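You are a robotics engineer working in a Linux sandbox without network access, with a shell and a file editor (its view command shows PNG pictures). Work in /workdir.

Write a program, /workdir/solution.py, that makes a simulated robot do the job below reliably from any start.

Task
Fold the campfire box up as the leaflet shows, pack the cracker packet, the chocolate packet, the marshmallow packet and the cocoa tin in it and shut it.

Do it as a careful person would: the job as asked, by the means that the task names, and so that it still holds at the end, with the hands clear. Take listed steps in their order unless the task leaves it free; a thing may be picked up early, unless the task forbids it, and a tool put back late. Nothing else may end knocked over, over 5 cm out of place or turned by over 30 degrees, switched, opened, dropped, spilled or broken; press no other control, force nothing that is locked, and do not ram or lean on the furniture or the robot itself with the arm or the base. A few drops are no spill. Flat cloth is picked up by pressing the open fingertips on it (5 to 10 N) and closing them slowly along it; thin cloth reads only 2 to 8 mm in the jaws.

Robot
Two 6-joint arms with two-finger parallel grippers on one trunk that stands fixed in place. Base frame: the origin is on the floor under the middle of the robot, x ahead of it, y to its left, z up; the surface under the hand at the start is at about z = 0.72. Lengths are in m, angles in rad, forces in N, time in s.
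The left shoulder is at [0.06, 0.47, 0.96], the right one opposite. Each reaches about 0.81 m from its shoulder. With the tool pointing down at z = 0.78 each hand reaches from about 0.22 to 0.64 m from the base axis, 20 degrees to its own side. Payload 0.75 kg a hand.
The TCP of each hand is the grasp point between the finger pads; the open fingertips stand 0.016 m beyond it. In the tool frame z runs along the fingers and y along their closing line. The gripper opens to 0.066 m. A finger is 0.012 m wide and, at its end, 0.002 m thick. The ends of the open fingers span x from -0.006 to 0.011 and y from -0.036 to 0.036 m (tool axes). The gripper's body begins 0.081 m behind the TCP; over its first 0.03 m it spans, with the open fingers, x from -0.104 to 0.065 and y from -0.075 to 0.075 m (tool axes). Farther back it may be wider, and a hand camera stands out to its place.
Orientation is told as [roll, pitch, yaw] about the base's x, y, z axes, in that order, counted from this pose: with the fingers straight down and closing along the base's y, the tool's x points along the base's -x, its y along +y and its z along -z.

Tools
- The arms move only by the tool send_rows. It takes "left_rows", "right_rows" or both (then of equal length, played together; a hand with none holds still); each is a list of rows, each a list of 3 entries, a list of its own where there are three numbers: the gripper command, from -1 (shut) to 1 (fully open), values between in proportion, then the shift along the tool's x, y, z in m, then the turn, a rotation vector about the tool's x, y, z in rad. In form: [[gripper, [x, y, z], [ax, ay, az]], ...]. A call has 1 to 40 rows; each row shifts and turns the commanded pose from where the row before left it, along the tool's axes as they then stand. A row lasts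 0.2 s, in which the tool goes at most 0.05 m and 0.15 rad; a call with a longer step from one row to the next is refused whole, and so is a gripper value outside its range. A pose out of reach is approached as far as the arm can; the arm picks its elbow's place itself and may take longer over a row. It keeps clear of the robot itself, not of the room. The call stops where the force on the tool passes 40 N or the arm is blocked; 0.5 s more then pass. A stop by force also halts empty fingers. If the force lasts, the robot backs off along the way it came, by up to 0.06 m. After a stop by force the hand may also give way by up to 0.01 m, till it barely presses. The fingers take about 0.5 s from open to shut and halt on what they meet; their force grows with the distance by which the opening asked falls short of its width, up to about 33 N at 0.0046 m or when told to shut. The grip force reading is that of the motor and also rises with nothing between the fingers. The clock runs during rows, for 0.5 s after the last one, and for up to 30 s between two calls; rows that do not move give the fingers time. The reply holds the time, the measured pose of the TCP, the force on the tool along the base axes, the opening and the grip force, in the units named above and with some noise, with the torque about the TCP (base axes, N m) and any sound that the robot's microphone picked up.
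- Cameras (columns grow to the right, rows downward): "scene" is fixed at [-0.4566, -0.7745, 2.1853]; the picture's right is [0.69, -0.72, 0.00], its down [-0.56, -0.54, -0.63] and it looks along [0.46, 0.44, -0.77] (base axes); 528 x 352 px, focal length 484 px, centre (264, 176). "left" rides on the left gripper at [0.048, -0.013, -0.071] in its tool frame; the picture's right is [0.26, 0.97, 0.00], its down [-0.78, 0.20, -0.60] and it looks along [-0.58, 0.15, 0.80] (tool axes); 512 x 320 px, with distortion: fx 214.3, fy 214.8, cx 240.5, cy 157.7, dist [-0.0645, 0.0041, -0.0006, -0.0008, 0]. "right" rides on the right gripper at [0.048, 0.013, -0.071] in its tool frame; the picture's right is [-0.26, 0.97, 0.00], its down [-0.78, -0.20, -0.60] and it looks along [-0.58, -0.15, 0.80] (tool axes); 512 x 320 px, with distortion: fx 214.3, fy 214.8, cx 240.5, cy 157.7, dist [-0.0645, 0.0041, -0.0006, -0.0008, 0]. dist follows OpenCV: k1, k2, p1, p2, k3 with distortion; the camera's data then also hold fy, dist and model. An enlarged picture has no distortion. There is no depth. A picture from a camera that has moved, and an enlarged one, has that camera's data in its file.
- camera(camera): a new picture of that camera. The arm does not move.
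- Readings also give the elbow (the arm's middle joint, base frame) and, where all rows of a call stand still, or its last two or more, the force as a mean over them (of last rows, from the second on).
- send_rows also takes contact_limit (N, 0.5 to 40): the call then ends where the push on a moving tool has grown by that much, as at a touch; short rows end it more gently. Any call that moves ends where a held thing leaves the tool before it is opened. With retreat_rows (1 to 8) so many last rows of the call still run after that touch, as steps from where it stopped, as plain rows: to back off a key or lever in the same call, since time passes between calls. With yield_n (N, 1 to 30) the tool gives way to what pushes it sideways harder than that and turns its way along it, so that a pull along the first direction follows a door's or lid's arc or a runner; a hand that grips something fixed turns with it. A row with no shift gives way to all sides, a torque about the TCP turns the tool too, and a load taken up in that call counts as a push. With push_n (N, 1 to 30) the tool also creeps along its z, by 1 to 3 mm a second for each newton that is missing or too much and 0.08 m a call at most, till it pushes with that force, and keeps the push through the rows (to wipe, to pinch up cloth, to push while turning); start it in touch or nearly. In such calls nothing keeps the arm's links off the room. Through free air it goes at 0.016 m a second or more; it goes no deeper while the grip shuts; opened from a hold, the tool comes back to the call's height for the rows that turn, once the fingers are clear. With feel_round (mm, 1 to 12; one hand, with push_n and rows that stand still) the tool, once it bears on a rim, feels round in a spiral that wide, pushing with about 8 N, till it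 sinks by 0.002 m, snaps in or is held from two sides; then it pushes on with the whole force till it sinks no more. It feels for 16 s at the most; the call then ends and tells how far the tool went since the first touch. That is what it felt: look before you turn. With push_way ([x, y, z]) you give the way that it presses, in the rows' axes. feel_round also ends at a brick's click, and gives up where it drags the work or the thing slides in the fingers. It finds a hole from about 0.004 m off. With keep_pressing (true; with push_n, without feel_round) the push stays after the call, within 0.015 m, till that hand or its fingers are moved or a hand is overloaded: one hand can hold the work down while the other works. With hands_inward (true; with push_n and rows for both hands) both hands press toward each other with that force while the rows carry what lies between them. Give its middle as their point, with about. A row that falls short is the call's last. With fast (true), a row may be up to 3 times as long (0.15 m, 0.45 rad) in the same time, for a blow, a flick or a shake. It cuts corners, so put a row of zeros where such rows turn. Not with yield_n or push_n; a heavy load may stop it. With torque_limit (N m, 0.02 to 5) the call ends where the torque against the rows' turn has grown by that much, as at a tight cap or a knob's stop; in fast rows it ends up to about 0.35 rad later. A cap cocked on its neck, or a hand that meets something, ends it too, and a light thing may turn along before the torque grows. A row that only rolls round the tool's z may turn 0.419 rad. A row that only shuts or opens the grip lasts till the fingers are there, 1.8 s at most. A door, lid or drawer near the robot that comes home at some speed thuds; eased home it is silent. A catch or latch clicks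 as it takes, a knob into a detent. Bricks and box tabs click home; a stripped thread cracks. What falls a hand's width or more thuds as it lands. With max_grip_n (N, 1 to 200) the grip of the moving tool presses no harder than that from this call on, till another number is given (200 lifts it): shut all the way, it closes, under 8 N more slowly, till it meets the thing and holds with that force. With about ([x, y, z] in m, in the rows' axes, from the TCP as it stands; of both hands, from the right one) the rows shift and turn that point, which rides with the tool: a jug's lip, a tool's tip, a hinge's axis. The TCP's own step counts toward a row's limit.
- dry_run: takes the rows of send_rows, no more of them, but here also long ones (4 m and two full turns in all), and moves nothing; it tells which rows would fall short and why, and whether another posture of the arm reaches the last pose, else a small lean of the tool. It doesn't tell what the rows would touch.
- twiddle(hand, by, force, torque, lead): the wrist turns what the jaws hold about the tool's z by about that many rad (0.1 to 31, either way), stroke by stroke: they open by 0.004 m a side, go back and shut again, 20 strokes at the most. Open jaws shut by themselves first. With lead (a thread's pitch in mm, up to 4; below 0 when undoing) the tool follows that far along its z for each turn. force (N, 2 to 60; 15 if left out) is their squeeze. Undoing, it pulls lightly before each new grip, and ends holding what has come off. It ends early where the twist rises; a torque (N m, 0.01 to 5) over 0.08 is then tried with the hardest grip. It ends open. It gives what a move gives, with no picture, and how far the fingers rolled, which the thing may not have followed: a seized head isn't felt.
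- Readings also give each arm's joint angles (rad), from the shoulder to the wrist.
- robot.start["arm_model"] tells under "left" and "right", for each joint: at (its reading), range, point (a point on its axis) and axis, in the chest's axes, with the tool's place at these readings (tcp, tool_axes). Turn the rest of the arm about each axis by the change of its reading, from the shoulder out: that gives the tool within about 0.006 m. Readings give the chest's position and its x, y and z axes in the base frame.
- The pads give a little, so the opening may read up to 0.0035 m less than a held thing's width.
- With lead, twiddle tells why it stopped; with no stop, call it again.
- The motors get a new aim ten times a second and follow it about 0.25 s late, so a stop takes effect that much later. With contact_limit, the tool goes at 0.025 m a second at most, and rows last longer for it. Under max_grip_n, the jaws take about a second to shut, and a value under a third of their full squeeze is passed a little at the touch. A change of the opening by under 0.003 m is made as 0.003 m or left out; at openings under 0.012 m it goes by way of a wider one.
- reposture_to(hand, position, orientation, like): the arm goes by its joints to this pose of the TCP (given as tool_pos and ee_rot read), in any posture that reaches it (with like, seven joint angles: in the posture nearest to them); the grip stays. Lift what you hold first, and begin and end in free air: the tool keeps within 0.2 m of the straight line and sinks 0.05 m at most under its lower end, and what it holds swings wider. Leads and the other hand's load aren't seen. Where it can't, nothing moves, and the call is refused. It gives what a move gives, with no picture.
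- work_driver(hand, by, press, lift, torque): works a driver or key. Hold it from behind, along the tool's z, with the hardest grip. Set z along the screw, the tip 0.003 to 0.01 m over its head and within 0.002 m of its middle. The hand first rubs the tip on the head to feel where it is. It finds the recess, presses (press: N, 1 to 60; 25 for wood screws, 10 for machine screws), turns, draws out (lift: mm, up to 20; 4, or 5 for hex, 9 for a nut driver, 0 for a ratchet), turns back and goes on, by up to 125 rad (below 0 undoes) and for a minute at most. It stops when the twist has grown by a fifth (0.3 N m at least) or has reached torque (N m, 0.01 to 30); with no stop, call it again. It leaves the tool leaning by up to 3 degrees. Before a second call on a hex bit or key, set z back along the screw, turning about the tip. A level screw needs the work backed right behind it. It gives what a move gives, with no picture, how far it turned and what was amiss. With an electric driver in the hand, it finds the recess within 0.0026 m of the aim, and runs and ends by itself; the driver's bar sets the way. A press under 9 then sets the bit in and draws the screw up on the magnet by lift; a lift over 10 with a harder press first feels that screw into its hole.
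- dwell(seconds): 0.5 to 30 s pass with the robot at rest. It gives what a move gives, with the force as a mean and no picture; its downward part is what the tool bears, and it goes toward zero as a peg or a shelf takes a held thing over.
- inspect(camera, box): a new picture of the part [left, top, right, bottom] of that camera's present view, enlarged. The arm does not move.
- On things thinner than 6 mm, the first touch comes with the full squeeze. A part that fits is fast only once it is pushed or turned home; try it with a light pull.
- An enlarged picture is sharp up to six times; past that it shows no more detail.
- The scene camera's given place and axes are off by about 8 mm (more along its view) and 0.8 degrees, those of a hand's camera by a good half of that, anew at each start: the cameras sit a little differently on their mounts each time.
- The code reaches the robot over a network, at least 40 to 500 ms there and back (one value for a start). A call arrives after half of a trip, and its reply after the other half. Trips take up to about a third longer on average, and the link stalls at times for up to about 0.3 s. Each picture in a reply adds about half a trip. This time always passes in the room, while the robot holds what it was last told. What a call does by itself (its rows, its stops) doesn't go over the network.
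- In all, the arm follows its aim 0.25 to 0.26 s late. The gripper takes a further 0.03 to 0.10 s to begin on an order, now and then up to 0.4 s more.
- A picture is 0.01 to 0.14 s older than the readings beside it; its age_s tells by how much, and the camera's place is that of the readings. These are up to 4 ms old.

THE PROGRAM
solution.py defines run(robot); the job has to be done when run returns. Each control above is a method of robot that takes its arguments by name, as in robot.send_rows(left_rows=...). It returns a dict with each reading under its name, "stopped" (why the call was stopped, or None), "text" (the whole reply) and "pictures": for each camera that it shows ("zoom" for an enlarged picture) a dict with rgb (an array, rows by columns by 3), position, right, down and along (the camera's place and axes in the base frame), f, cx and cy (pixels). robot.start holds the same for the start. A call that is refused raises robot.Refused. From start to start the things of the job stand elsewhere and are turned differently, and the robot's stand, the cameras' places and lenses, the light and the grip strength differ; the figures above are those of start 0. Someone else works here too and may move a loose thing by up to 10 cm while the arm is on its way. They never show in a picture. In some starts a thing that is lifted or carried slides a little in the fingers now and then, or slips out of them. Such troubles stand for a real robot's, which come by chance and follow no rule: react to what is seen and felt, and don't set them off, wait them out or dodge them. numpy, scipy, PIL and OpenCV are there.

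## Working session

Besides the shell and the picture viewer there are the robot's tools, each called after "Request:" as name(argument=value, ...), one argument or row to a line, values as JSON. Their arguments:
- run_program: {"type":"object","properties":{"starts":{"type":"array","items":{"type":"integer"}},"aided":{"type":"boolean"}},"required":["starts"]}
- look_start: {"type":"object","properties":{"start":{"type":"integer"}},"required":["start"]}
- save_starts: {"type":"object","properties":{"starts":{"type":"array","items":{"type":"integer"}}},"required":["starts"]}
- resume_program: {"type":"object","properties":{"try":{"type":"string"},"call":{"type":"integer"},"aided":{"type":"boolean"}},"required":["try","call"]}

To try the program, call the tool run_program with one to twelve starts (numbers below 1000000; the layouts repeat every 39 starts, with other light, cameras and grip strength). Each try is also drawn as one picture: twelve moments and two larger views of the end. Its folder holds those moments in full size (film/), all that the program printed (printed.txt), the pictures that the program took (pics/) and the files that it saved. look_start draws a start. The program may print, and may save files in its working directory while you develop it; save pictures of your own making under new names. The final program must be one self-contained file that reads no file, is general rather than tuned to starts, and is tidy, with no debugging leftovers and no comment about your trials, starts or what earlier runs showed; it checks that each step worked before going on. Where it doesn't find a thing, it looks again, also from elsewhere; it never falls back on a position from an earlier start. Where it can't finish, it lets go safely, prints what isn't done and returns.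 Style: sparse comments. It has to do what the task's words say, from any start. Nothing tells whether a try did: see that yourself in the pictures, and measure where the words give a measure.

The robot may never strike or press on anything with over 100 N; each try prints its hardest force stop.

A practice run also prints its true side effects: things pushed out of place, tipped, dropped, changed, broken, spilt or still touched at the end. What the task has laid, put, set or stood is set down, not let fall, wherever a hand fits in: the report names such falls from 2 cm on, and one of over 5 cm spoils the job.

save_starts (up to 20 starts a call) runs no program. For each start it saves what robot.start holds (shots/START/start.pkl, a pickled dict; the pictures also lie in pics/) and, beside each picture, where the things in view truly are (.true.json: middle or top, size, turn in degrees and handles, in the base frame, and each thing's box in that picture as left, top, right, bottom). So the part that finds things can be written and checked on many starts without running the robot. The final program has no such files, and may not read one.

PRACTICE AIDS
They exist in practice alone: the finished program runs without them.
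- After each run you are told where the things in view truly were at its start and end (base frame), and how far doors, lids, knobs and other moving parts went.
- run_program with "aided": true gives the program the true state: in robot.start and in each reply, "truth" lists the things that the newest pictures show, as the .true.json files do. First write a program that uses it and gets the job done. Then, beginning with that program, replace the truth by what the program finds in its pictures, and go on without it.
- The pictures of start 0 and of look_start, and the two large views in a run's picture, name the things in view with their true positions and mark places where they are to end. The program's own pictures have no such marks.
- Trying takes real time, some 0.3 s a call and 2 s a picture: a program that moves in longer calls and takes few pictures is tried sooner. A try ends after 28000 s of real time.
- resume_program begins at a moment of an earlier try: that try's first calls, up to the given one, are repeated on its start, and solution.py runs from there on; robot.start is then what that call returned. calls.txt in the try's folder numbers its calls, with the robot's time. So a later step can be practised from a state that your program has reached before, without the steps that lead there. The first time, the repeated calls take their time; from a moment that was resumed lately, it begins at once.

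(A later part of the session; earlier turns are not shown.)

```bash
cd /workdir; cat src/j_job.py
```

```text
class Folder(Scout):
    def station(self, y):
        return np.array([0.395, y * self.lidward, 0 if self.lidward > 0 else np.pi])

    def stance(self, kind, crease, alongs, poses, arms=None, hindrance=lambda stance: 0):
        options = []
        for arm in arms or self.arms.values():
            for along in alongs:
                for lean in (0, 8, -8, 16, -16, 24, -24, 32, -32):
                    for flip in (1, -1):
                        stance = kind(self, arm, crease, along, lean, flip)
                        wrist = abs(arm.solve(*stance.pose(0, 0, 0, 0)[:2])[5])
                        cost = 0.002 * abs(lean) + 0.004 * wrist + 0.0002 * abs(along - alongs[0]) + 0.02 * (arm not in self.out)
                        options.append((cost, arm, poses(stance), stance))
        return roomiest(options, hindrance)

    def lever(self, crease):
        width, alongs, top, _ = FOLDS[kind_of(crease)]
        card = self.obstacles(crease, *children(crease))

        def poses(lever):
            lever.plan(width, self.world.angle(crease), top)
            return lever.outline()

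        return self.stance(Lever, crease, alongs, poses, None, lambda lever: crowding(lever.outline(), card))

    def fold(self, crease, enough, station):
        width, _, top, torque = FOLDS[kind_of(crease)]
        world, angles, drift, before = self.world, [self.world.angle(crease)], 0.003, -np.inf
        ease = spare = rest = shifted = 0
        self.shift(station, 2)
        for knack in KNACKS * 4:
            lever = self.lever(crease)
            arm = lever.arm
            self.alone(arm)
            self.travel(arm, *lever.pose(lever.heel, 30 if max(angles) < 5 else 62, 0, 66)[:3], clear=0.07)
            if not self.sighted(arm, crease, angles, drift):
                continue
            angle = world.angle(crease)
            angles, drift = [angle], 0.004
            if angle > enough:
                return
            shifted = not shifted and self.shift(station, 2)
            if shifted:
                continue
            # From above, a flat panel can pass for a half-raised one.
            stuck, before = angle < min(before + 2, 55), angle
            rest, spare = 0 if angle < 12 or stuck and rest else angle, (spare + 2 * stuck) % 6
            try:
                lever.plan(width, rest, top, ease, spare)
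                lever.go(lever.pose(lever.heel, 30 if angle < 12 else 55, 0, 66), step=0.02)
                likely, drift = max(angle, lever.work(torque, knack)), 0.008
            except Stopped:
                self.withdraw(arm, 66)
                likely, drift, ease = max(angle, 0.6 * (lever.reached - 5)), 0.02, (ease + 2) % 6
            angles = [likely, *np.arange(0 if angle < 55 else angle - 4, likely + 15, 12)]
            world.expect(crease, likely)
            if kind_of(crease) == 'side' and likely > 70:
                for ear in children(crease):
                    world.expect(ear, *((-26, 13) if likely > 85 else (0, 4)))
        raise Failed(f'cannot fold {crease}')

    def shift(self, goal, slack=1):
        """Slides the box to the goal by one of its standing sides; True if it had to."""
        world, shove = self.world, {-1: 0, 1: 0}
        for attempt in range(7):
            start = world['box']
            way = np.r_[goal[:2] - start[:2], wrap(goal[2] - start[2])]
            if (np.abs(way) < np.multiply((0.008, 0.015, 0.04), 1 + 0.2 * attempt if attempt else slack)).all():
                return attempt > 0
            options, standing = [], [side for side in SIDES if world.angle(side) > 45]
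            arms, z = [self.front_arm] * (world.angle('back') > 20), 33 if min(map(world.angle, standing), default=0) > 60 else 26
            if not standing and abs(DRAG_X - start[0]) > 0.05:
                self.drag(np.array([DRAG_X - start[0], 0, 0]))
                continue
            for side in standing:
                for part in (1, 0.6, 0.3):
                    with suppress(Failed):
                        poses = lambda s: pinch(s, z)[:2] + [carried(pinch(s, z)[-1], start, way * part * t) for t in (0.5, 1)]
                        card = self.obstacles(side, *children(side))
                        options.append((self.stance(Stance, side, FOLDS['side'][1], poses, arms, lambda s: crowding(pinch(s, z)[1:2], card)), part))
                        break
            if not options:
                return attempt > 0
            s, part = max(options, key=lambda option: option[1] - abs(option[0].lean) / 200)
            self.alone(s.arm)
            self.travel(s.arm, *pinch(s, z)[0][:3], clear=0.07)
            if not self.sighted(s.arm, drift=0.005):
                continue
            start, way, held = world['box'], way * part + start - world['box'], pinch(s, z)[-1]
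            # A leaning side springs back on release and shoves the box inward.
            side, out = s.way[0], s.frame()[1]
            far = way + out * (shove[side] + 0.0007 * z * max(0, np.tan(rad(90 - world.angle(('side', side))))))
            with suppress(Stopped):
                s.go(*pinch(s, z), step=0.012, max_grip_n=20)
                s.go(*[carried(raised(held, 0.002), start, far * t) for t in np.linspace(0, 1, 6)], carried(held, start, far), step=0.012)
            world.guess('box', start + np.r_[(s.arm.pose()[0] - carried(held, start, far)[0])[:2], 0] + way, 0.006)
            self.unpinch(s, z)
            self.sighted(s.arm, drift=0.008)
            if np.linalg.norm(way[:2]) < 0.04:
                shove[side] = np.clip(shove[side] + 0.7 * (start + way - world['box']) @ out, -0.02, 0.025)
        return True

    def drag(self, way):
        """Slides the flat blank under the fingertips."""
        world = self.world
        arm = self.arms[HANDS[int(world.point(0, 40)[1] < 0)]]
        self.alone(arm)
        self.hold(arm, [(0, 40)], [], way)
        self.lift_off(arm)
        world.guess('box', world['box'] + 0.8 * way, 0.004)
        self.park(arm)
        self.sighted(None, drift=0.012)

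    def unpinch(self, s, *how):
        with suppress(Slipped):
            s.go(pinch(s, *how)[-1])
        s.go(*pinch(s, *how)[::-1], step=0.012, max_grip_n=200)

    def attitude(self, arm, paths, hindrance):
        """The best of the paths that paths(R) lists for tool axes R."""
        out, options = unit((paths(DOWN_AXES)[0][0][0] - arm.kin.S) * [1, 1, 0]), []
        for lean, swing in [(0, 0)] + [(lean, swing) for lean in (12, 23, 33, 40) for swing in (0, 35, -35, 70, -70)]:
            for spin in range(-135, 136, 45):
                for k, path in enumerate(paths(tilted(rz(rad(swing)) @ out, lean, rz(rad(spin)) @ -out))):
                    options.append((0.001 * lean + 0.0001 * abs(spin) + 0.01 * k, arm, path[::max(1, len(path) // 3)], path))
        return roomiest(options, hindrance)

    def hold(self, arm, spots, work, way=FREE):
        """Pins the box to the table with shut fingertips, out of the way of the other hand's poses, and moves it so far."""
        card = self.obstacles()
        (p, R, _), _ = self.attitude(arm, lambda R: [[(self.world.point(*spot, 4) + d, R, -1) for d in (0, way)] for spot in spots],
                                     lambda path: crowding(path, card) + meeting(path[0], work))
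        self.travel(arm, p + UP * 0.01, R, -1, 0.085)
        self.go({arm: [(p, R, -1, -UP * 16), (p + way,)]}, 0.005)

    def lift_off(self, arm):
        self.go({arm: [(*arm.pose(), None, FREE), (arm.pose()[0] + UP * 0.02,)]}, 0.01)

    def clamp(self, arm, side, alongs, avoid):
        """Pinches a side upright and presses it on the table."""
        card = self.obstacles(side)
        s = self.stance(Stance, side, alongs, lambda s: pinch(s, 20, 8)[:2] + pinch(s, 20)[-1:], [arm],
                        lambda s: 2 * max(0, 0.09 - clearance(pinch(s, 20)[-1], avoid)) + crowding(pinch(s, 20, 8)[1::4], card))
        self.travel(arm, *pinch(s, 20, 8)[0][:3], 0.075)
        if self.sighted(arm, side, [self.world.angle(side)], 0.005):
            s.go(*pinch(s, 20, 8), s.pose(0, 20, 0, 0, 0, push=(0, -12)), step=0.01, max_grip_n=200)
            return s

    def tuck(self, ear):
        side, end = ear[1], -1 if ear[0] == 'front ear' else 1
        arm, other = (self.lid_arm, self.front_arm)[::end]
        at = lambda a, z=48: self.world.point(side * (91.5 - 36 * cs(a)[1] + 11 * cs(a)[0]),
                                              end * (83.3 + 36 * cs(a)[0] + 11 * cs(a)[1]), z)
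        self.alone(other)
        s = self.clamp(other, ('side', side), [-end * y for y in (55, 40, 25)], np.linspace(at(165), at(165, 220), 8))
        if s is None:
            return
        held, card = (*other.pose(), -1), self.obstacles(ear, ('side', side))
        sweep = [at(a) for a in (*np.linspace(self.world.angle(ear) - 30, 170, 15), 170, 140)] + [at(130, 85)]
        path = self.attitude(arm, lambda R: [[(p + 0.016 * R[:, 2], R, -1) for p in sweep]],
                             lambda path: meeting(held, path[7::3]) + crowding(path[::3], card))
        self.travel(arm, *path[0], 0.075)
        self.go({arm: path[1:-2]}, 0.008)
        self.go({arm: path[-2:]}, 0.01)
        self.world.expect(ear, 90, 8)
        self.park(arm)
        self.unpinch(s, 20, 8)

    def roll_in(self):
        """The toe lifts the front; then the heel rolls the inner wall over the ears while the toe backs the front wall."""
        world, arm = self.world, self.front_arm
        flat, curled = world.angle('front') < 25, world.angle('top') + world.angle('inner') > 50
        if flat:
            self.fold('top', 7 - world.angle('inner'), self.station(-0.01))

        def lift(s):
            spots = [(u, 3.5) for u in (118, 106, 97)] + [profile((84, a)) for a in (9, 20, 34, 48, 62, 76, 88)]
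            return [s.pose(u, z, -44, 66, 1) for u, z in (spots if flat else [(75, 25)] + [profile((38, a)) for a in (40, 60, 75, 84)])]

        def roll(s):
            """Of two creases in a row the softer takes all the fold, unless the push is close to the first."""
            path = [s.pose(*profile(leg), -43, 20) for leg in ((78, 32), (76, 48), (73, 62), (70, 76))]
            for top, inner, tilt, r, toe in ((0, 0, -40, 12, 18), (18, 6, -35, 9, 18), (40, 12, -30, 8, 18), (58, 18, -25, 9, 18),
                                             (74, 20, -20, 11, 16), (85, 20, -15, 13, 14), (84, 24, -12, 24, 11), (84, 28, -8, 30, 7),
                                             (85, 35, -5, 30, 3)):
                u, z = profile((49.9, 91), (6.8, top), (r, inner))
                push = np.multiply(cs(181 + top + inner), 8 * (top > 0 and r < 18))
                path.append(s.pose(u, z, tilt, max(20, (toe - u) / cs(tilt)[0]), push=push))
            return path

        low = lambda s: [s.pose(3, z, 0, 37, 1) for z in (75, 50, 13)]
        s = self.stance(Stance, 'front', [0], lambda s: (lift(s) + roll(s))[::3] + low(s), [arm])
        self.park(arm)
        self.hold(self.lid_arm, [(0, 30), (0, 45)], roll(s)[6::2] + lift(s)[-1:] + low(s))
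        standing = world.angle('front') > 80
        self.travel(arm, *(low if standing else lift)(s)[0][:3], 0.06)
        self.confirm(arm)
        self.trace({arm: [s.pose(9, z, 0, 43, 1) for z in (60, 45)] if standing else lift(s)}, max_grip_n=200)
        if not curled:
            s.go(*[s.pose(*profile((84, a)), -44, 66, 1) for a in (70, 50, 35)], s.pose(150, 60, -44, 66, 1),
                 s.pose(110, 50, -43, 26), step=0.015)
        if not standing:
            self.trace({arm: roll(s)[10 * curled:]})
        self.seat_tabs(s)
        self.lift_off(self.lid_arm)
        self.park(self.lid_arm)

    def seat_tabs(self, s):
        """Pinches the double wall shut, lifting the tabs if they drag on the base, and draws them down into their slots."""
        arm, lag, steps = s.arm, 0, [(31, 32), (25, 28), (19, 24), (14, 24), (13, 0)]

        def draw(pull):
            u, z, _ = s.finger(1)
            with suppress(Slipped):
                s.go(s.pose(u, z + np.sign(pull + 1), 0, arm.opening, 1, 0, (0, pull)))

        for left in (2, 1, 0):
            for z, opening in steps:
                with suppress(Slipped):
                    s.go(s.pose(3, z - lag, 0, arm.opening, 1, arm.asked()))
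                lag = np.clip(lag + 0.7 * (s.finger(1)[1] - z), 0, 12)
                with suppress(Slipped):
                    self.grip(arm, opening)
            for pull in (0, 4, 8, 12):
                if arm.opening > 10.5:
                    draw(pull)
                    with suppress(Slipped):
                        self.grip(arm, 0)
            if arm.opening <= 10.5 or not left:
                break
            draw(0)
            with suppress(Slipped):
                self.grip(arm, 26)
            lag, steps = 0, steps[-3:]
        for pull in (0, -6, -12, -18, -22, 0):
            draw(pull)
        u, z, _ = s.finger(0)
        s.go(s.pose(u, z + 3, 0, 34, 0), s.pose(u, 85, 0, 34, 0))

    def latch(self):
        """Presses the front wall's top down, so that its tabs click into the slots."""
        world, arm = self.world, self.front_arm
        top = lambda z: world.point(0, -81.5, z)
        R = self.attitude(arm, lambda R: [[(top(70), R, -1)]],
                          lambda path: abs(path[0][1][:, 0] @ world.way(1, 0)) + path[0][1][2, 2] + 1)[0][1]
        self.travel(arm, top(68), R, -1, 0.07)
        self.confirm(arm)
        self.trace({arm: [(top(z), R, -1) for z in (64, 60)]})
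        for press in (0, 8, 16, 23):
            self.go({arm: [(top(54), R, -1, -UP * press)]}, 0.005)
        self.lift_off(arm)

    def steady(self, avoid):
        """Bears on the front wall's top from outside, clear of the lid's swing."""
        pose = lambda s, u, z, push=(0, 0): s.pose(u, z, -38, 0, 0, push=push)
        s = self.stance(Stance, 'front', [0, 25, -25], lambda s: [pose(s, -1.3, 70), pose(s, -1.3, 52)], [self.front_arm],
                        lambda s: crowding([pose(s, -1.3, 52)], avoid))
        self.travel(s.arm, *pose(s, -1.3, 68)[:3], 0.075)
        for u in (-1.3, -4.5, 1.5):
            self.confirm(s.arm)
            self.trace({s.arm: [pose(s, u, 63), pose(s, u, 58)]})
            s.go(pose(s, u, 52), pose(s, u, 52, (-2, -12)))
            u, z, _ = s.finger(0)
            if z > 49:
                return s
            s.go(pose(s, u, z), pose(s, u + 16, z + 20), pose(s, u + 8, 68))
        raise Failed('cannot hold the box down')

    def raise_lid(self):
        """Lifts the lid by its flap, so that the back wall takes a set and stays off the table."""
        flap = self.world.angle('flap')

        def grasp(s, back, r, opening):
            return s.pose(*profile((212.9, back), (r, flap), proud=0), min(back + flap - 90, 21), opening, 0)

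        poses = lambda s: [grasp(s, 0, 62, 34), grasp(s, 0, 27, 34), grasp(s, 25, 27, 0), grasp(s, 72, 27, 0)]
        s = self.stance(Stance, 'back', [0, 30, -30], poses, [self.lid_arm])
        self.travel(s.arm, *poses(s)[0][:3], 0.06)
        self.confirm(s.arm)
        s.go(*poses(s)[:2], step=0.01)
        self.grip(s.arm, 0, 12)
        with suppress(Slipped):
            s.go(*[grasp(s, back, 27, 0) for back in (10, 20, 30, 40, 50, 61, 72, 60, 48, 38)], step=0.015)
        s.go(grasp(s, 33, 30, 50), grasp(s, 33, 70, 50), step=0.015, max_grip_n=200)

    def lay_lid(self, holder):
        """The shut tips crease the back wall upright; then the heel lays the lid over, till the toe backs the wall."""

        def sweep(s):
            path = [s.pose(*(profile((213, back), proud=0) - np.multiply(cs(69), 35)).clip(10), -44, 0) for back in (8, 16, 25, 35, 45, 57, 69)]
            path += [s.pose(u, z, -50, opening) for u, z, opening in ((48, 150, 35), (38, 120, 66), (31, 95, 66), (58, 55, 0), (58, 18, 0))]
            path += [s.pose(*profile((45, back)), -50, 0, push=np.multiply(cs(back + 90), 3)) for back in (20, 34, 48, 62, 76, 88)]
            path += [s.pose(10, 75, -44, 30), s.pose(5, 104, -44, 66)]
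            return path + [s.pose(*profile((50, 90.5), (min(56, 43 / cs(lid)[1]), lid)), -44, 66) for lid in (6, 15, 25, 35, 43, 50, 56, 60)]

        s = self.stance(Stance, 'back', [0], lambda s: sweep(s)[::2] + [s.pose(-45, 62, -44, 66)], [self.lid_arm])
        self.travel(s.arm, *s.pose(265, 40, -44, 0)[:3], 0.19)
        # A lid that is creased already needs no holder on the last of its way, where the flap passes close to that hand.
        path = sweep(s)
        held = len(path) - 5 * (self.world.angle('lid') > 15)
        self.trace({s.arm: path[:held]}, limit=17)
        u = holder.finger(0)[0]
        self.trace({holder.arm: [holder.pose(u + out, z, -38, 0, 0) for out, z in ((1.5, 54), (1.5, 59), (9, 63), (35, 70))]})
        holder.go(holder.pose(70, 85, -38, 40, 0), step=0.015)
        self.trace({s.arm: path[held:] + [s.pose(-45, z, -44, 66) for z in (75, 73, 73)]})
        return s

    def tuck_flap(self, s):
        """One fingertip bends the flap in and draws it down behind the front wall, while the other hand backs the box."""
        world, arm = self.world, self.front_arm
        heel = lambda lid, push=0: s.pose(-45.5, 53 + 45.5 * np.tan(rad(90 - lid)), -44, 66, push=(-push, 0))

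        def tip(t, lid, flap, push=0, off=0):
            return t.pose(*profile((50, 90), (162.9, lid), (28, flap), proud=2.5 + off), 25, 0, 0,
                          push=np.multiply(cs(180 + lid + flap), push))

        for crease, angle in (('back', 89), ('lid', 66)):
            world.expect(crease, angle, 3)
        self.confirm(arm, 0.005)
        self.trace({s.arm: [heel(66)] * 2})
        rest = world.angle('flap')
        t = self.stance(Stance, 'back', [0, 20, -20], lambda t: [tip(t, 66, rest, 0, 25), tip(t, 80, 98), tip(t, 75, 0)], [arm])
        t.go(*[raised(pose, 0.0004 * max(0, 30 - rest)) for pose in (t.pose(-245, 135, 25, 0, 0), tip(t, 66, rest, 0, 22))], step=0.02)
        steps = [(66 + 3.5 * f, rest + (106 - rest) * f, 4.5 * f) for f in (0, 0.3, 0.6, 0.85, 1, 1)]
        steps += [(lid, 177 - lid, 4.5) for lid in (72, 75, 77.5, 80)] + [(80, 97, 0)]
        self.trace({arm: [tip(t, *step) for step in steps], s.arm: [heel(lid - 1, push) for lid, _, push in steps]})
        t.go(tip(t, 79, 97, 0, 12), t.pose(-178, 105, 25, 0, 0), t.pose(-148, 100, 25, 0, 0), step=0.012)
        self.trace({arm: [t.pose(-148, z, 25, 0, 0) for z in (75, 61, 56, 54.5)]})
        self.withdraw(s.arm, 0, 0.04)
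        self.take(self.robot.dwell(seconds=10))
        self.lift_off(arm)


def pinch(s, z, out=14):
    """Poses that come down astride a standing wall, even one that leans out, and shut on it upright."""
    return [s.pose(out * t, height, 0, (30 + 2 * out) * t, 0) for t, height in ((1, 75), (1, z), (0.7, z), (0.4, z), (0.1, z), (0, z))]


def raised(pose, by):
    return (pose[0] + UP * by, *pose[1:])


def profile(*legs, proud=1.5):
    """Where a run of (length, fold) panels ends on the card's outer face, as u and z from its first crease."""
    end, angle = np.array([0, 1.5]), 0
    for length, fold in legs:
        angle += fold
        end = end + np.multiply(cs(angle), length)
    return end + np.multiply(cs(angle - 90), proud)


def crowding(poses, points):
    least = min(clearance(pose, points) for pose in poses)
    return 30 * max(0, 0.009 - least) + (least < 0.001)


def meeting(pose, others):
    least = min((gap(pose, other) for other in others), default=1)
    return 5 * max(0, 0.03 - least) + 60 * max(0, 0.008 - least)


def carried(pose, place, way):
    """The pose, moved along with a thing at this place that goes this way (x, y, yaw)."""
    centre, turn = np.r_[place[:2], 0], rz(way[2])
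    return (centre + turn @ (pose[0] - centre) + np.r_[way[:2], 0], turn @ pose[1], *pose[2:])


def kind_of(crease):
    return crease[0] if isinstance(crease, tuple) else crease


def children(crease):
    return [name for name, panel in PANELS.items() if panel[1] == crease]


DRAG_X = 0.405
SIDES, FRONT, LID = (('side', -1), ('side', 1)), ('front', 'top', 'inner'), ('back', 'lid', 'flap')
FOLDS = {'top': (54.4, (0,), 26, 0), 'side': (50.2, (0, 30, -30, 55, -55), 139, 0.47),
         'wing': (42, (235, 260, 210), 150, 0), 'flap': (42, (0, 30, -30), 114, 0)}
KNACKS = (12, 0.5, 0), (16, 0, 0), (12, 0.8, 0), (12, 0, 3.5), (16, 0.5, 0)
```

```bash
cd /workdir; cat src/a_geo.py src/b_shapes.py src/c_view.py src/d_fit.py
```

```text
from contextlib import suppress
from functools import lru_cache, partial
from itertools import product

import cv2
import numpy as np
from scipy.optimize import least_squares
from scipy.spatial import cKDTree
from scipy.spatial.transform import Rotation

HANDS = ('left', 'right')
TABLE = 0.72
UP = np.array([0, 0, 1.0])
DOWN_AXES = np.diag([-1.0, 1, -1])
TIP, TIP_X = 0.016, 0.0039
rad = np.radians


class Failed(Exception):
    pass


def rv(v):
    return cv2.Rodrigues(np.asarray(v, float))[0]


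def rotvec(R):
    return Rotation.from_matrix(R).as_rotvec()


def ry(a):
    c, s = np.cos(a), np.sin(a)
    return np.array([[c, 0, s], [0, 1, 0], [-s, 0, c]])


def rz(a):
    c, s = np.cos(a), np.sin(a)
    return np.array([[c, -s, 0], [s, c, 0], [0, 0, 1]])


def cs(degrees):
    return np.cos(rad(degrees)), np.sin(rad(degrees))


def unit(v):
    v = np.asarray(v, float)
    return v / (np.linalg.norm(v, axis=-1, keepdims=True) + 1e-12)


def wrap(a):
    return (a + np.pi) % (2 * np.pi) - np.pi


def frame(z, x):
    z = unit(z)
    x = unit(np.asarray(x, float) - z * (z @ x))
    return np.stack([x, np.cross(z, x), z], 1)


UPPER, CRANK, FORE, HAND = 0.3, 0.0596, 0.3, 0.1997 + TIP
LOW = np.array([-3.05, -1.81, 0.035, -3.05, -1.83, -3.05])
HIGH = np.array([3.05, 1.22, 3.1, 3.05, 2.19, 3.05])
STIFFNESS = np.array([65, 210, 300, 45, 60, 30.0])
FLEX = np.array([0, 0.002, 0.003, 0.035, 0.03, 0])


class Kin:
    """Poses are those of the point between the fingertips."""

    def __init__(self, shoulder):
        self.S = np.array(shoulder, float)

    def chain(self, q):
        A0 = rz(q[0])
        A1 = A0 @ ry(q[1])
        A2 = A1 @ ry(q[2])
        A3 = A2 @ rz(q[3])
        R = A3 @ ry(q[4]) @ rz(q[5])
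        elbow = self.S + A1 @ [CRANK, 0, UPPER]
        wrist = elbow + A2[:, 2] * FORE
        return (wrist + R[:, 2] * HAND, R, np.array([self.S, self.S, elbow, wrist, wrist, wrist]),
                np.array([UP, A0[:, 1], A0[:, 1], A2[:, 2], A3[:, 1], R[:, 2]]))

    def fk(self, q):
        return self.chain(q)[:2]

    def levers(self, q):
        """The tip's motion per joint, and each joint's lever to the hand's weight."""
        p, R, points, axes = self.chain(q)
        return np.cross(axes, p - points), -np.cross(axes, p - 0.136 * R[:, 2] - points)[:, 2]

    def true(self, q, error):
        """The middle of the fingertips' ends, given the arm's six joint offsets and the shift of its shoulder."""
        p, R = self.fk(q + error[:6] + FLEX * self.levers(q)[1])
        return p + error[6:9] + TIP_X * R[:, 0], R

    def solve(self, p, R, error, near=None):
        q = self.ik(p - error[6:9] - TIP_X * R[:, 0], R, near)
        return q - error[:6] - FLEX * self.levers(q)[1]

    def ik(self, p, R, near=None):
        w = p - R[:, 2] * HAND - self.S
        u, k = np.hypot(UPPER, CRANK), np.arctan2(CRANK, UPPER)
        e = np.arccos(np.clip((w @ w - u * u - FORE ** 2) / (2 * u * FORE), -1, 1))
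        q0, q2 = np.arctan2(w[1], w[0]), e + k
        q1 = np.arctan2(np.hypot(w[0], w[1]), w[2]) - np.arctan2(FORE * np.sin(e), u + FORE * np.cos(e)) - k
        M = (rz(q0) @ ry(q1 + q2)).T @ R
        q = np.array([q0, q1, q2, np.arctan2(M[1, 2], M[0, 2]), np.arccos(np.clip(M[2, 2], -1, 1)),
                      np.arctan2(M[2, 1], -M[2, 0])])
        if near is None:
            return q
        flipped = np.r_[q[:3], q[3] + np.pi, -q[4], q[5] + np.pi]
        return min((near + wrap(c - near) for c in (q, flipped)), key=lambda c: np.abs(c - near).sum())
CARD = 0.003


class Solid:
    """A convex prism, given by its outline in mm, with points along its edges."""

    def __init__(self, outline, height, step=0.006):
        v = np.array(outline, float) / 1000
        if np.sum(v[:, 0] * np.roll(v[:, 1], -1) - v[:, 1] * np.roll(v[:, 0], -1)) < 0:
            v = v[::-1]
        e = np.roll(v, -1, 0) - v
        self.outline, self.height = v, height
        out = np.c_[unit(e)[:, ::-1] * [1, -1], np.zeros(len(v))]
        self.normals = np.vstack([out, UP, -UP])
        self.offsets = np.r_[(out[:, :2] * v).sum(1), height, 0]
        rows = []
        for i in range(len(v)):
            a, b = np.r_[v[i], 0], np.r_[v[i] + e[i], 0]
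            edges = [(a + UP * height, b + UP * height, out[i], UP), (a, b, out[i], -UP)]
            if height > 2 * CARD:
                edges.append((a, a + UP * height, out[i], out[i - 1]))
            for p, q, m, n in edges:
                count = max(1, round(np.linalg.norm(q - p) / step))
                rows += [(p + (q - p) * (k + 0.5) / count, unit(q - p), m, n) for k in range(count)]
        self.points, self.tangents, self.face1, self.face2 = np.array(rows).transpose(1, 0, 2)

    def rim(self, eye):
        sight = eye - self.points
        return (sight * self.face1).sum(1) * (sight * self.face2).sum(1) < 0

    def hit(self, eye, rays, within):
        rate = rays @ self.normals.T
        t = (self.offsets - self.normals @ eye) / np.where(rate == 0, 1e-12, rate)
        return np.where(rate < 0, t, 0).max(1).clip(0) < np.where(rate >= 0, t, within).min(1)


def both(half):
    return half + [(-x, y) for x, y in half[::-1]]


def make_panels():
    """name: (solid, parent, point on the crease, way from the crease to the free edge), flat, lid toward +y."""
    table = {
        'base': (both([(91.5, -86.7), (91.5, 86.6)]), None, (0, 0), (0, 0)),
        'front': (both([(93.5, -136.6), (93.5, -86.7)]), 'base', (0, -86.7), (0, -1)),
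        'top': (both([(89.5, -143.4), (89.5, -136.6)]), 'front', (0, -136.6), (0, -1)),
        'inner': (both([(86.5, -191), (89.5, -143.4)]), 'top', (0, -143.4), (0, -1)),
        'back': (both([(91.7, 86.6), (91.7, 136.6)]), 'base', (0, 86.6), (0, 1)),
        'lid': (both([(87, 136.6), (87, 299.5)]), 'back', (0, 136.6), (0, 1)),
        'flap': (both([(82.5, 299.5), (70.5, 341.5)]), 'lid', (0, 299.5), (0, 1)),
    }
    wing = [(87, 143.5), (93, 146), (103, 151.5), (112, 161), (120, 174), (129, 189), (129, 277), (87, 293)]
    for s in (-1, 1):
        for name, outline, parent, crease, way in (
                ('side', [(91.5, -83.3), (141.7, -83.3), (141.7, 83.3), (91.5, 83.3)], 'base', (91.5, 0), (s, 0)),
                ('front ear', [(95, -83.3), (140.3, -83.3), (140.3, -122.5), (130, -142.5), (95, -142.5)],
                 ('side', s), (0, -83.3), (0, -1)),
                ('back ear', [(95, 83.3), (140.3, 83.3), (140.3, 121.5), (130, 141), (95, 141)],
                 ('side', s), (0, 83.3), (0, 1)),
                ('wing', wing, 'lid', (87, 0), (s, 0)),
                ('tab', [(34, -191), (67, -191), (67, -194), (34, -194)], 'inner', (0, 0), (0, 0))):
            table[name, s] = ([(s * x, y) for x, y in outline], parent, (s * crease[0], crease[1]), way)
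    return {name: (Solid(outline, CARD), parent, np.r_[np.array(crease) / 1000, CARD / 2], np.r_[way, 0.0])
            for name, (outline, parent, crease, way) in table.items()}


PANELS = make_panels()
CREASES = [name for name, panel in PANELS.items() if panel[3].any()]


def pose_panels(place, angles):
    poses = {None: (np.r_[place[:2], TABLE], rz(place[2]))}
    angle = dict(zip(CREASES, angles))
    for name, (_, parent, crease, way) in PANELS.items():
        p, R = poses[parent]
        if angle.get(name):
            Q = R @ rv(np.array([way[1], -way[0], 0]) * angle[name])
            p, R = p + (R - Q) @ crease, Q
        poses[name] = p, R
    return [(PANELS[name][0], *poses[name]) for name in PANELS]


class Item:
    def __init__(self, length, width, height, round_=False):
        self.length, self.width, self.height, self.round = length / 1000, width / 1000, height / 1000, round_
        outline = ([np.multiply(cs(a), width / 2) for a in range(0, 360, 18)] if round_
                   else both([(length / 2, -width / 2), (length / 2, width / 2)]))
        self.solid = Solid(outline, self.height, 0.004)


ITEMS = {'cracker packet': Item(105, 54, 28), 'chocolate packet': Item(90, 40, 18),
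         'marshmallow packet': Item(58, 52, 28), 'cocoa tin': Item(45, 45, 28, True)}
def sample(image, uv):
    flat = uv.reshape(-1, uv.shape[-2], 2).astype('f4')
    out = cv2.remap(image, flat[..., 0], flat[..., 1], cv2.INTER_LINEAR)
    return out.reshape(uv.shape[:-1] + image.shape[2:])


def corners(box):
    return np.stack(np.meshgrid(*np.transpose(box)), -1).reshape(-1, 3)


class View:
    """A picture without distortion; hand and q tell where a hand's camera was."""

    def __init__(self, picture, gain, hand=None, q=None):
        self.hand, self.q = hand, q
        self.eye = np.array(picture['position'], float)
        self.axes = frame(picture['along'], picture['right'])
        self.f, self.centre = picture['f'], np.array([picture['cx'], picture['cy']], float)
        rgb = np.asarray(picture['rgb'], 'f4')
        if picture.get('dist') is not None:
            matrix = lambda fy: np.array([[self.f, 0, self.centre[0]], [0, fy, self.centre[1]], [0, 0, 1]])
            given = matrix(picture.get('fy', self.f))
            self.centre = self.centre + (30, 20)
            maps = cv2.initUndistortRectifyMap(given, np.array(picture['dist'], float), None, matrix(self.f),
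                                               (rgb.shape[1] + 60, rgb.shape[0] + 40), cv2.CV_32FC1)
            rgb = cv2.remap(rgb, *maps, cv2.INTER_CUBIC)
        self.rgb = (cv2.GaussianBlur(rgb, (0, 0), 0.7) * gain).clip(0, 255 * gain.min()).astype('f4')

    def mask(self, bodies, camera):
        """Blacks out convex bodies, each given by its corners."""
        mask = np.zeros(self.rgb.shape[:2], 'u1')
        for body in bodies:
            cv2.fillConvexPoly(mask, cv2.convexHull(np.int32(self.project(body, camera).clip(-2000, 2000))), 1)
        self.rgb[mask > 0] = 0

    def pixels(self, local):
        return local[..., :2] / np.maximum(local[..., 2:], 1e-3) * self.f + self.centre

    def project(self, points, camera):
        return self.pixels((points - camera[0]) @ camera[1])

    def rays(self, uv, camera):
        return np.concatenate([(uv - self.centre) / self.f, np.ones(uv.shape[:-1] + (1,))], -1) @ camera[1].T

    def inside(self, uv, border=3):
        return ((uv > border) & (uv < np.array(self.rgb.shape[1::-1]) - border)).all(-1)


def covered(solids, eye, rays, within=np.inf):
    return np.any([np.zeros(len(rays))] + [solid.hit((eye - p) @ R, rays @ R, within) for solid, p, R in solids], 0)


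def silhouette(view, camera, solids, screens):
    """Which edge points of the solids stand against the background, and their outward normals in the picture."""
    rim = np.concatenate([solid.rim((camera[0] - p) @ R) for solid, p, R in solids])
    points = edge_points(solids)
    tangents = np.vstack([solid.tangents @ R.T for solid, _, R in solids])
    outward = np.vstack([(solid.face1 + solid.face2) @ R.T for solid, _, R in solids])
    uv = view.project(points, camera)
    along = view.project(points + tangents * 1e-3, camera) - uv
    index = np.flatnonzero(rim & view.inside(uv) & (np.linalg.norm(along, axis=1) > 0.05)
                           & ((points - camera[0]) @ camera[1][:, 2] > 0.03))
    uv, normal = uv[index], unit(along[index])[:, ::-1] * [1, -1]
    normal *= np.sign(((view.project(points[index] + outward[index] * 1e-4, camera) - uv) * normal).sum(1))[:, None]
    others = solids + [screen for screen in screens if screen[0].height > CARD]
    free = ~np.any([covered(others, camera[0], view.rays(uv + normal * d, camera)) for d in (1, 5)], 0)
    free &= ~covered(screens, camera[0], points[index] + UP * 0.002 - camera[0], 0.98)
    return index[free], normal[free]


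def edge_points(solids):
    return np.vstack([solid.points @ R.T + p for solid, p, R in solids])


def finger_outline(opening):
    """Points on the fingertips' silhouettes in tool axes, the edges' directions and points within the fingers."""
    rows = []
    for s in (-1, 1):
        half = opening * 500 - 0.4
        for a, b, count in (((8.9, 0, 0), (-1.1, 0, 0), 5), ((-1.1, 0, 0), (-10.9, 3.4, -20), 8),
                            ((8.9, 2.1, 0), (13.3, 10, -20), 8)):
            a, b, within = (np.add(v, (0, half, 0)) * (1, s, 1) / 1000 for v in (a, b, (1, 2, -8)))
            rows += [(a + (b - a) * t, unit(b - a), within) for t in np.linspace(0.2, 0.8 if count == 5 else 1, count)]
    return np.array(rows).transpose(1, 0, 2)


def find_mount(view, tip, axes, opening):
    """The camera's true place in tool axes, from where the open fingertips show, and the misfit in pixels."""
    points, tangents, within = finger_outline(opening)
    given, turn = (view.eye - tip) @ axes, axes.T @ view.axes
    bright = view.rgb.max(2)
    pixels = lambda p, m: view.project(p, (given + m[:3], turn @ rv([0, 0, m[3]])))
    m, prior = np.zeros(4), np.array([0.005, 0.005, 0.005, 0.006])
    for reach in (4, 3, 2, 2):
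        uv = pixels(points, m)
        normal = unit(pixels(points + tangents * 1e-3, m) - uv)[:, ::-1] * [1, -1]
        normal *= np.sign(((uv - pixels(within, m)) * normal).sum(1))[:, None]
        if reach == 4:
            shifts = np.mgrid[-30:31, -30:31].reshape(2, -1).T[:, None]
            level = np.log(bright + 25)
            for part in np.split(np.arange(len(uv)), 2):
                at, n = uv[part] + shifts, 3 * normal[part]
                uv[part] += shifts[(sample(level, at + n) - sample(level, at - n)).clip(-1, 0.5).mean(1).argmax()]
        steps = np.arange(-reach, reach + 0.1, 0.25)
        profile = sample(bright, uv[:, None] + steps[:, None] * normal[:, None])
        rise = profile[:, 4:] - profile[:, :-4]
        seen, clear = uv + normal * steps[rise.argmax(1) + 2][:, None], rise.max(1) > 6
        misfit = lambda m: ((pixels(points, m) - seen) * normal).sum(1)[clear]
        m = least_squares(lambda m: np.r_[misfit(m) / 0.4, m / prior], m, loss='soft_l1', x_scale=prior).x
    return given + m[:3], turn @ rv([0, 0, m[3]]), np.sqrt((np.sum(misfit(m) ** 2) + (~clear).sum()) / len(clear))
def hues(rgb):
    r, g, b = np.moveaxis(rgb + 2, -1, 0)
    return np.log(r / g), np.log(b / g), g


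def looks_like(thing, rgb):
    red, blue, level = hues(rgb)
    glare = 0.1 * (level > 205)
    return (level > 14) & {
        'table': lambda: (blue - red > 0.18) & (blue > -0.05),
        'box': lambda: (level > 32) & (red > 0.08 - glare) & (red < 0.4) & (np.abs(blue + 0.38) < 0.24),
        'leaflet': lambda: (level > 110) & (np.abs(red) < 0.14) & (np.abs(blue + 0.05) < 0.19) & (blue - red < 0.14),
        'marshmallow packet': lambda: (level > 90) & (np.abs(red) < 0.12) & (np.abs(blue) < 0.16) & (blue - red < 0.18),
        'cracker packet': lambda: (blue < -0.68) & (red > 0.07 - glare) & (red < 0.47),
        'chocolate packet': lambda: (red > 0.55) & (blue > -0.4),
        'cocoa tin': lambda: (red < -0.1) & (blue < -0.12)}[thing]()


def ahead(profiles, steps):
    return np.roll(profiles, -steps, 1)


def card_edges(rgb):
    """Along each profile: how clearly card gives way to the blue table or the red floor, and whether it is one of these."""
    r, g, b = np.moveaxis(rgb + 2, -1, 0)
    hue, tan = np.stack(hues(rgb)[:2], -1), looks_like('box', rgb) & (r > 45)
    own = np.median(hue[tan], 0) if tan.sum() > 50 else np.array([0.24, -0.38])
    card = (r > 24) & (np.abs(hue - own) < np.add((0.1, 0.16), 1.5 / r[..., None])).all(-1)
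    table, floor = b > 1.08 * r + 2, (hue - own > (0.19, -0.03)).all(-1) & (r > 45)
    blue, red = b - r * np.exp(own[1] - own[0]), r - g * np.exp(own[0])
    rise = sum((ahead(more, 2) - ahead(more, -2)) / (ahead(level, 5) + 30) * ahead(ground, 5)
               for more, level, ground in ((blue, b, table), (red, g, floor)))
    return rise * ahead(card, -6), (card | table | floor) & (np.maximum(r, b) > 50)


def item_edges(rgb):
    """Along each profile: how clearly something else gives way to table or card, and whether it can be told."""
    ground, shown = looks_like('table', rgb) | looks_like('box', rgb), rgb.max(-1) > 1
    rise = np.linalg.norm(ahead(rgb, 2) - ahead(rgb, -2), axis=-1) / (rgb.max(-1) + 30)
    (red, blue, level), clear = hues(rgb), ahead(shown, 6) & ahead(shown, -7)
    shade = (blue > red + 0.04) & (level < 150) | (level < 36) & (red > 0.05) & (red < 0.55) & (blue < -0.1)
    return rise * ahead(ground | shade, 5) * ~ahead(ground, -6) * clear, clear


def fit(view, scene, mean, cov, edges, screens, noise=0.0005):
    """Moves the state, within its covariance, till the silhouette of scene(state) lies on the picture's edges.

    Returns the state, its covariance, the number of points matched and the number in sight."""
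    value, axes = np.linalg.eigh(cov)
    root = (axes * np.sqrt(value.clip(0)))[:, value > 1e-10]
    rng = np.random.default_rng(0)
    w, spread = np.zeros(root.shape[1]), np.eye(root.shape[1])
    for stage in range(4):
        camera, solids = scene(mean + root @ w)
        index, normal = silhouette(view, camera, solids, screens)
        if len(index) < 8:
            return mean, cov, 0, 1
        points = edge_points(solids)[index]
        uv = view.project(points, camera)
        J = []
        for column in root.T:
            c, s = scene(mean + root @ w + column * 1e-3)
            J.append(((view.project(edge_points(s)[index], c) - uv) * normal).sum(1) * 1e3)
        J = np.array(J).T
        sigma = np.hypot(0.5, noise * view.f / ((points - camera[0]) @ camera[1][:, 2]))
        reach = np.clip(3 * np.sqrt(((J @ spread) * J).sum(1)) + 3 * sigma + 2, 4, 60)
        steps = np.arange(-int(reach.max()) - 4, int(reach.max()) + 4.1, 0.5)
        rise, known = edges(sample(view.rgb, uv[:, None] + steps[:, None] * normal[:, None]))
        before, after = ahead(rise, -1), ahead(rise, 1)
        strength = rise * (rise > before) * (rise >= after) * (np.abs(steps) < reach[:, None])
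        at = steps + 0.25 * ((after - before) / (2 * rise - before - after + 1e-9)).clip(-1, 1)
        best = np.argsort(-strength, 1)[:, :3]
        peaks = np.where(np.take_along_axis(strength, best, 1) > 0.08, np.take_along_axis(at, best, 1), 1e3)
        peaks += (J @ w)[:, None]
        weight = min(1, 25 / len(index))
        if stage < 2:
            for _ in range(7):
                draws = w + rng.standard_normal((500, len(w))) @ np.linalg.cholesky(spread + 1e-9 * np.eye(len(w))).T
                width = np.sqrt(((J @ spread) * J).sum(1) / 2 + 4 * sigma ** 2)
                off = np.abs((draws @ J.T)[..., None] - peaks).min(2) / width
                cost = 6 * weight * (off ** 2 / (1 + off ** 2)).sum(1) + 0.15 * (draws ** 2).sum(1)
                elite = draws[np.argsort(cost)[:50]]
                w, spread = elite.mean(0), 0.25 * spread + 0.75 * np.cov(elite.T)
        for scale in (6, 4, 3, 2, 2):
            target = peaks[np.arange(len(peaks)), np.abs(peaks - (J @ w)[:, None]).argmin(1)]
            off = (target - J @ w) / sigma
            trust = weight / sigma ** 2 / (1 + (off / scale) ** 2) ** 2
            posterior = np.linalg.inv(np.eye(len(w)) + J.T * trust @ J)
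            w = posterior @ J.T @ (trust * target)
        spread = 0.15 * np.eye(len(w)) + posterior if stage == 0 else posterior
    matched = int((np.abs(off) < 2.5).sum())
    sight = (known[:, np.abs(steps) <= 4].mean(1) > 0.6) | (np.abs(off) < 2.5)
    view.trace = uv, normal, index, off, sigma, sight  # dev
    return mean + root @ w, root @ posterior @ root.T, matched, max(1, sight.sum())
```

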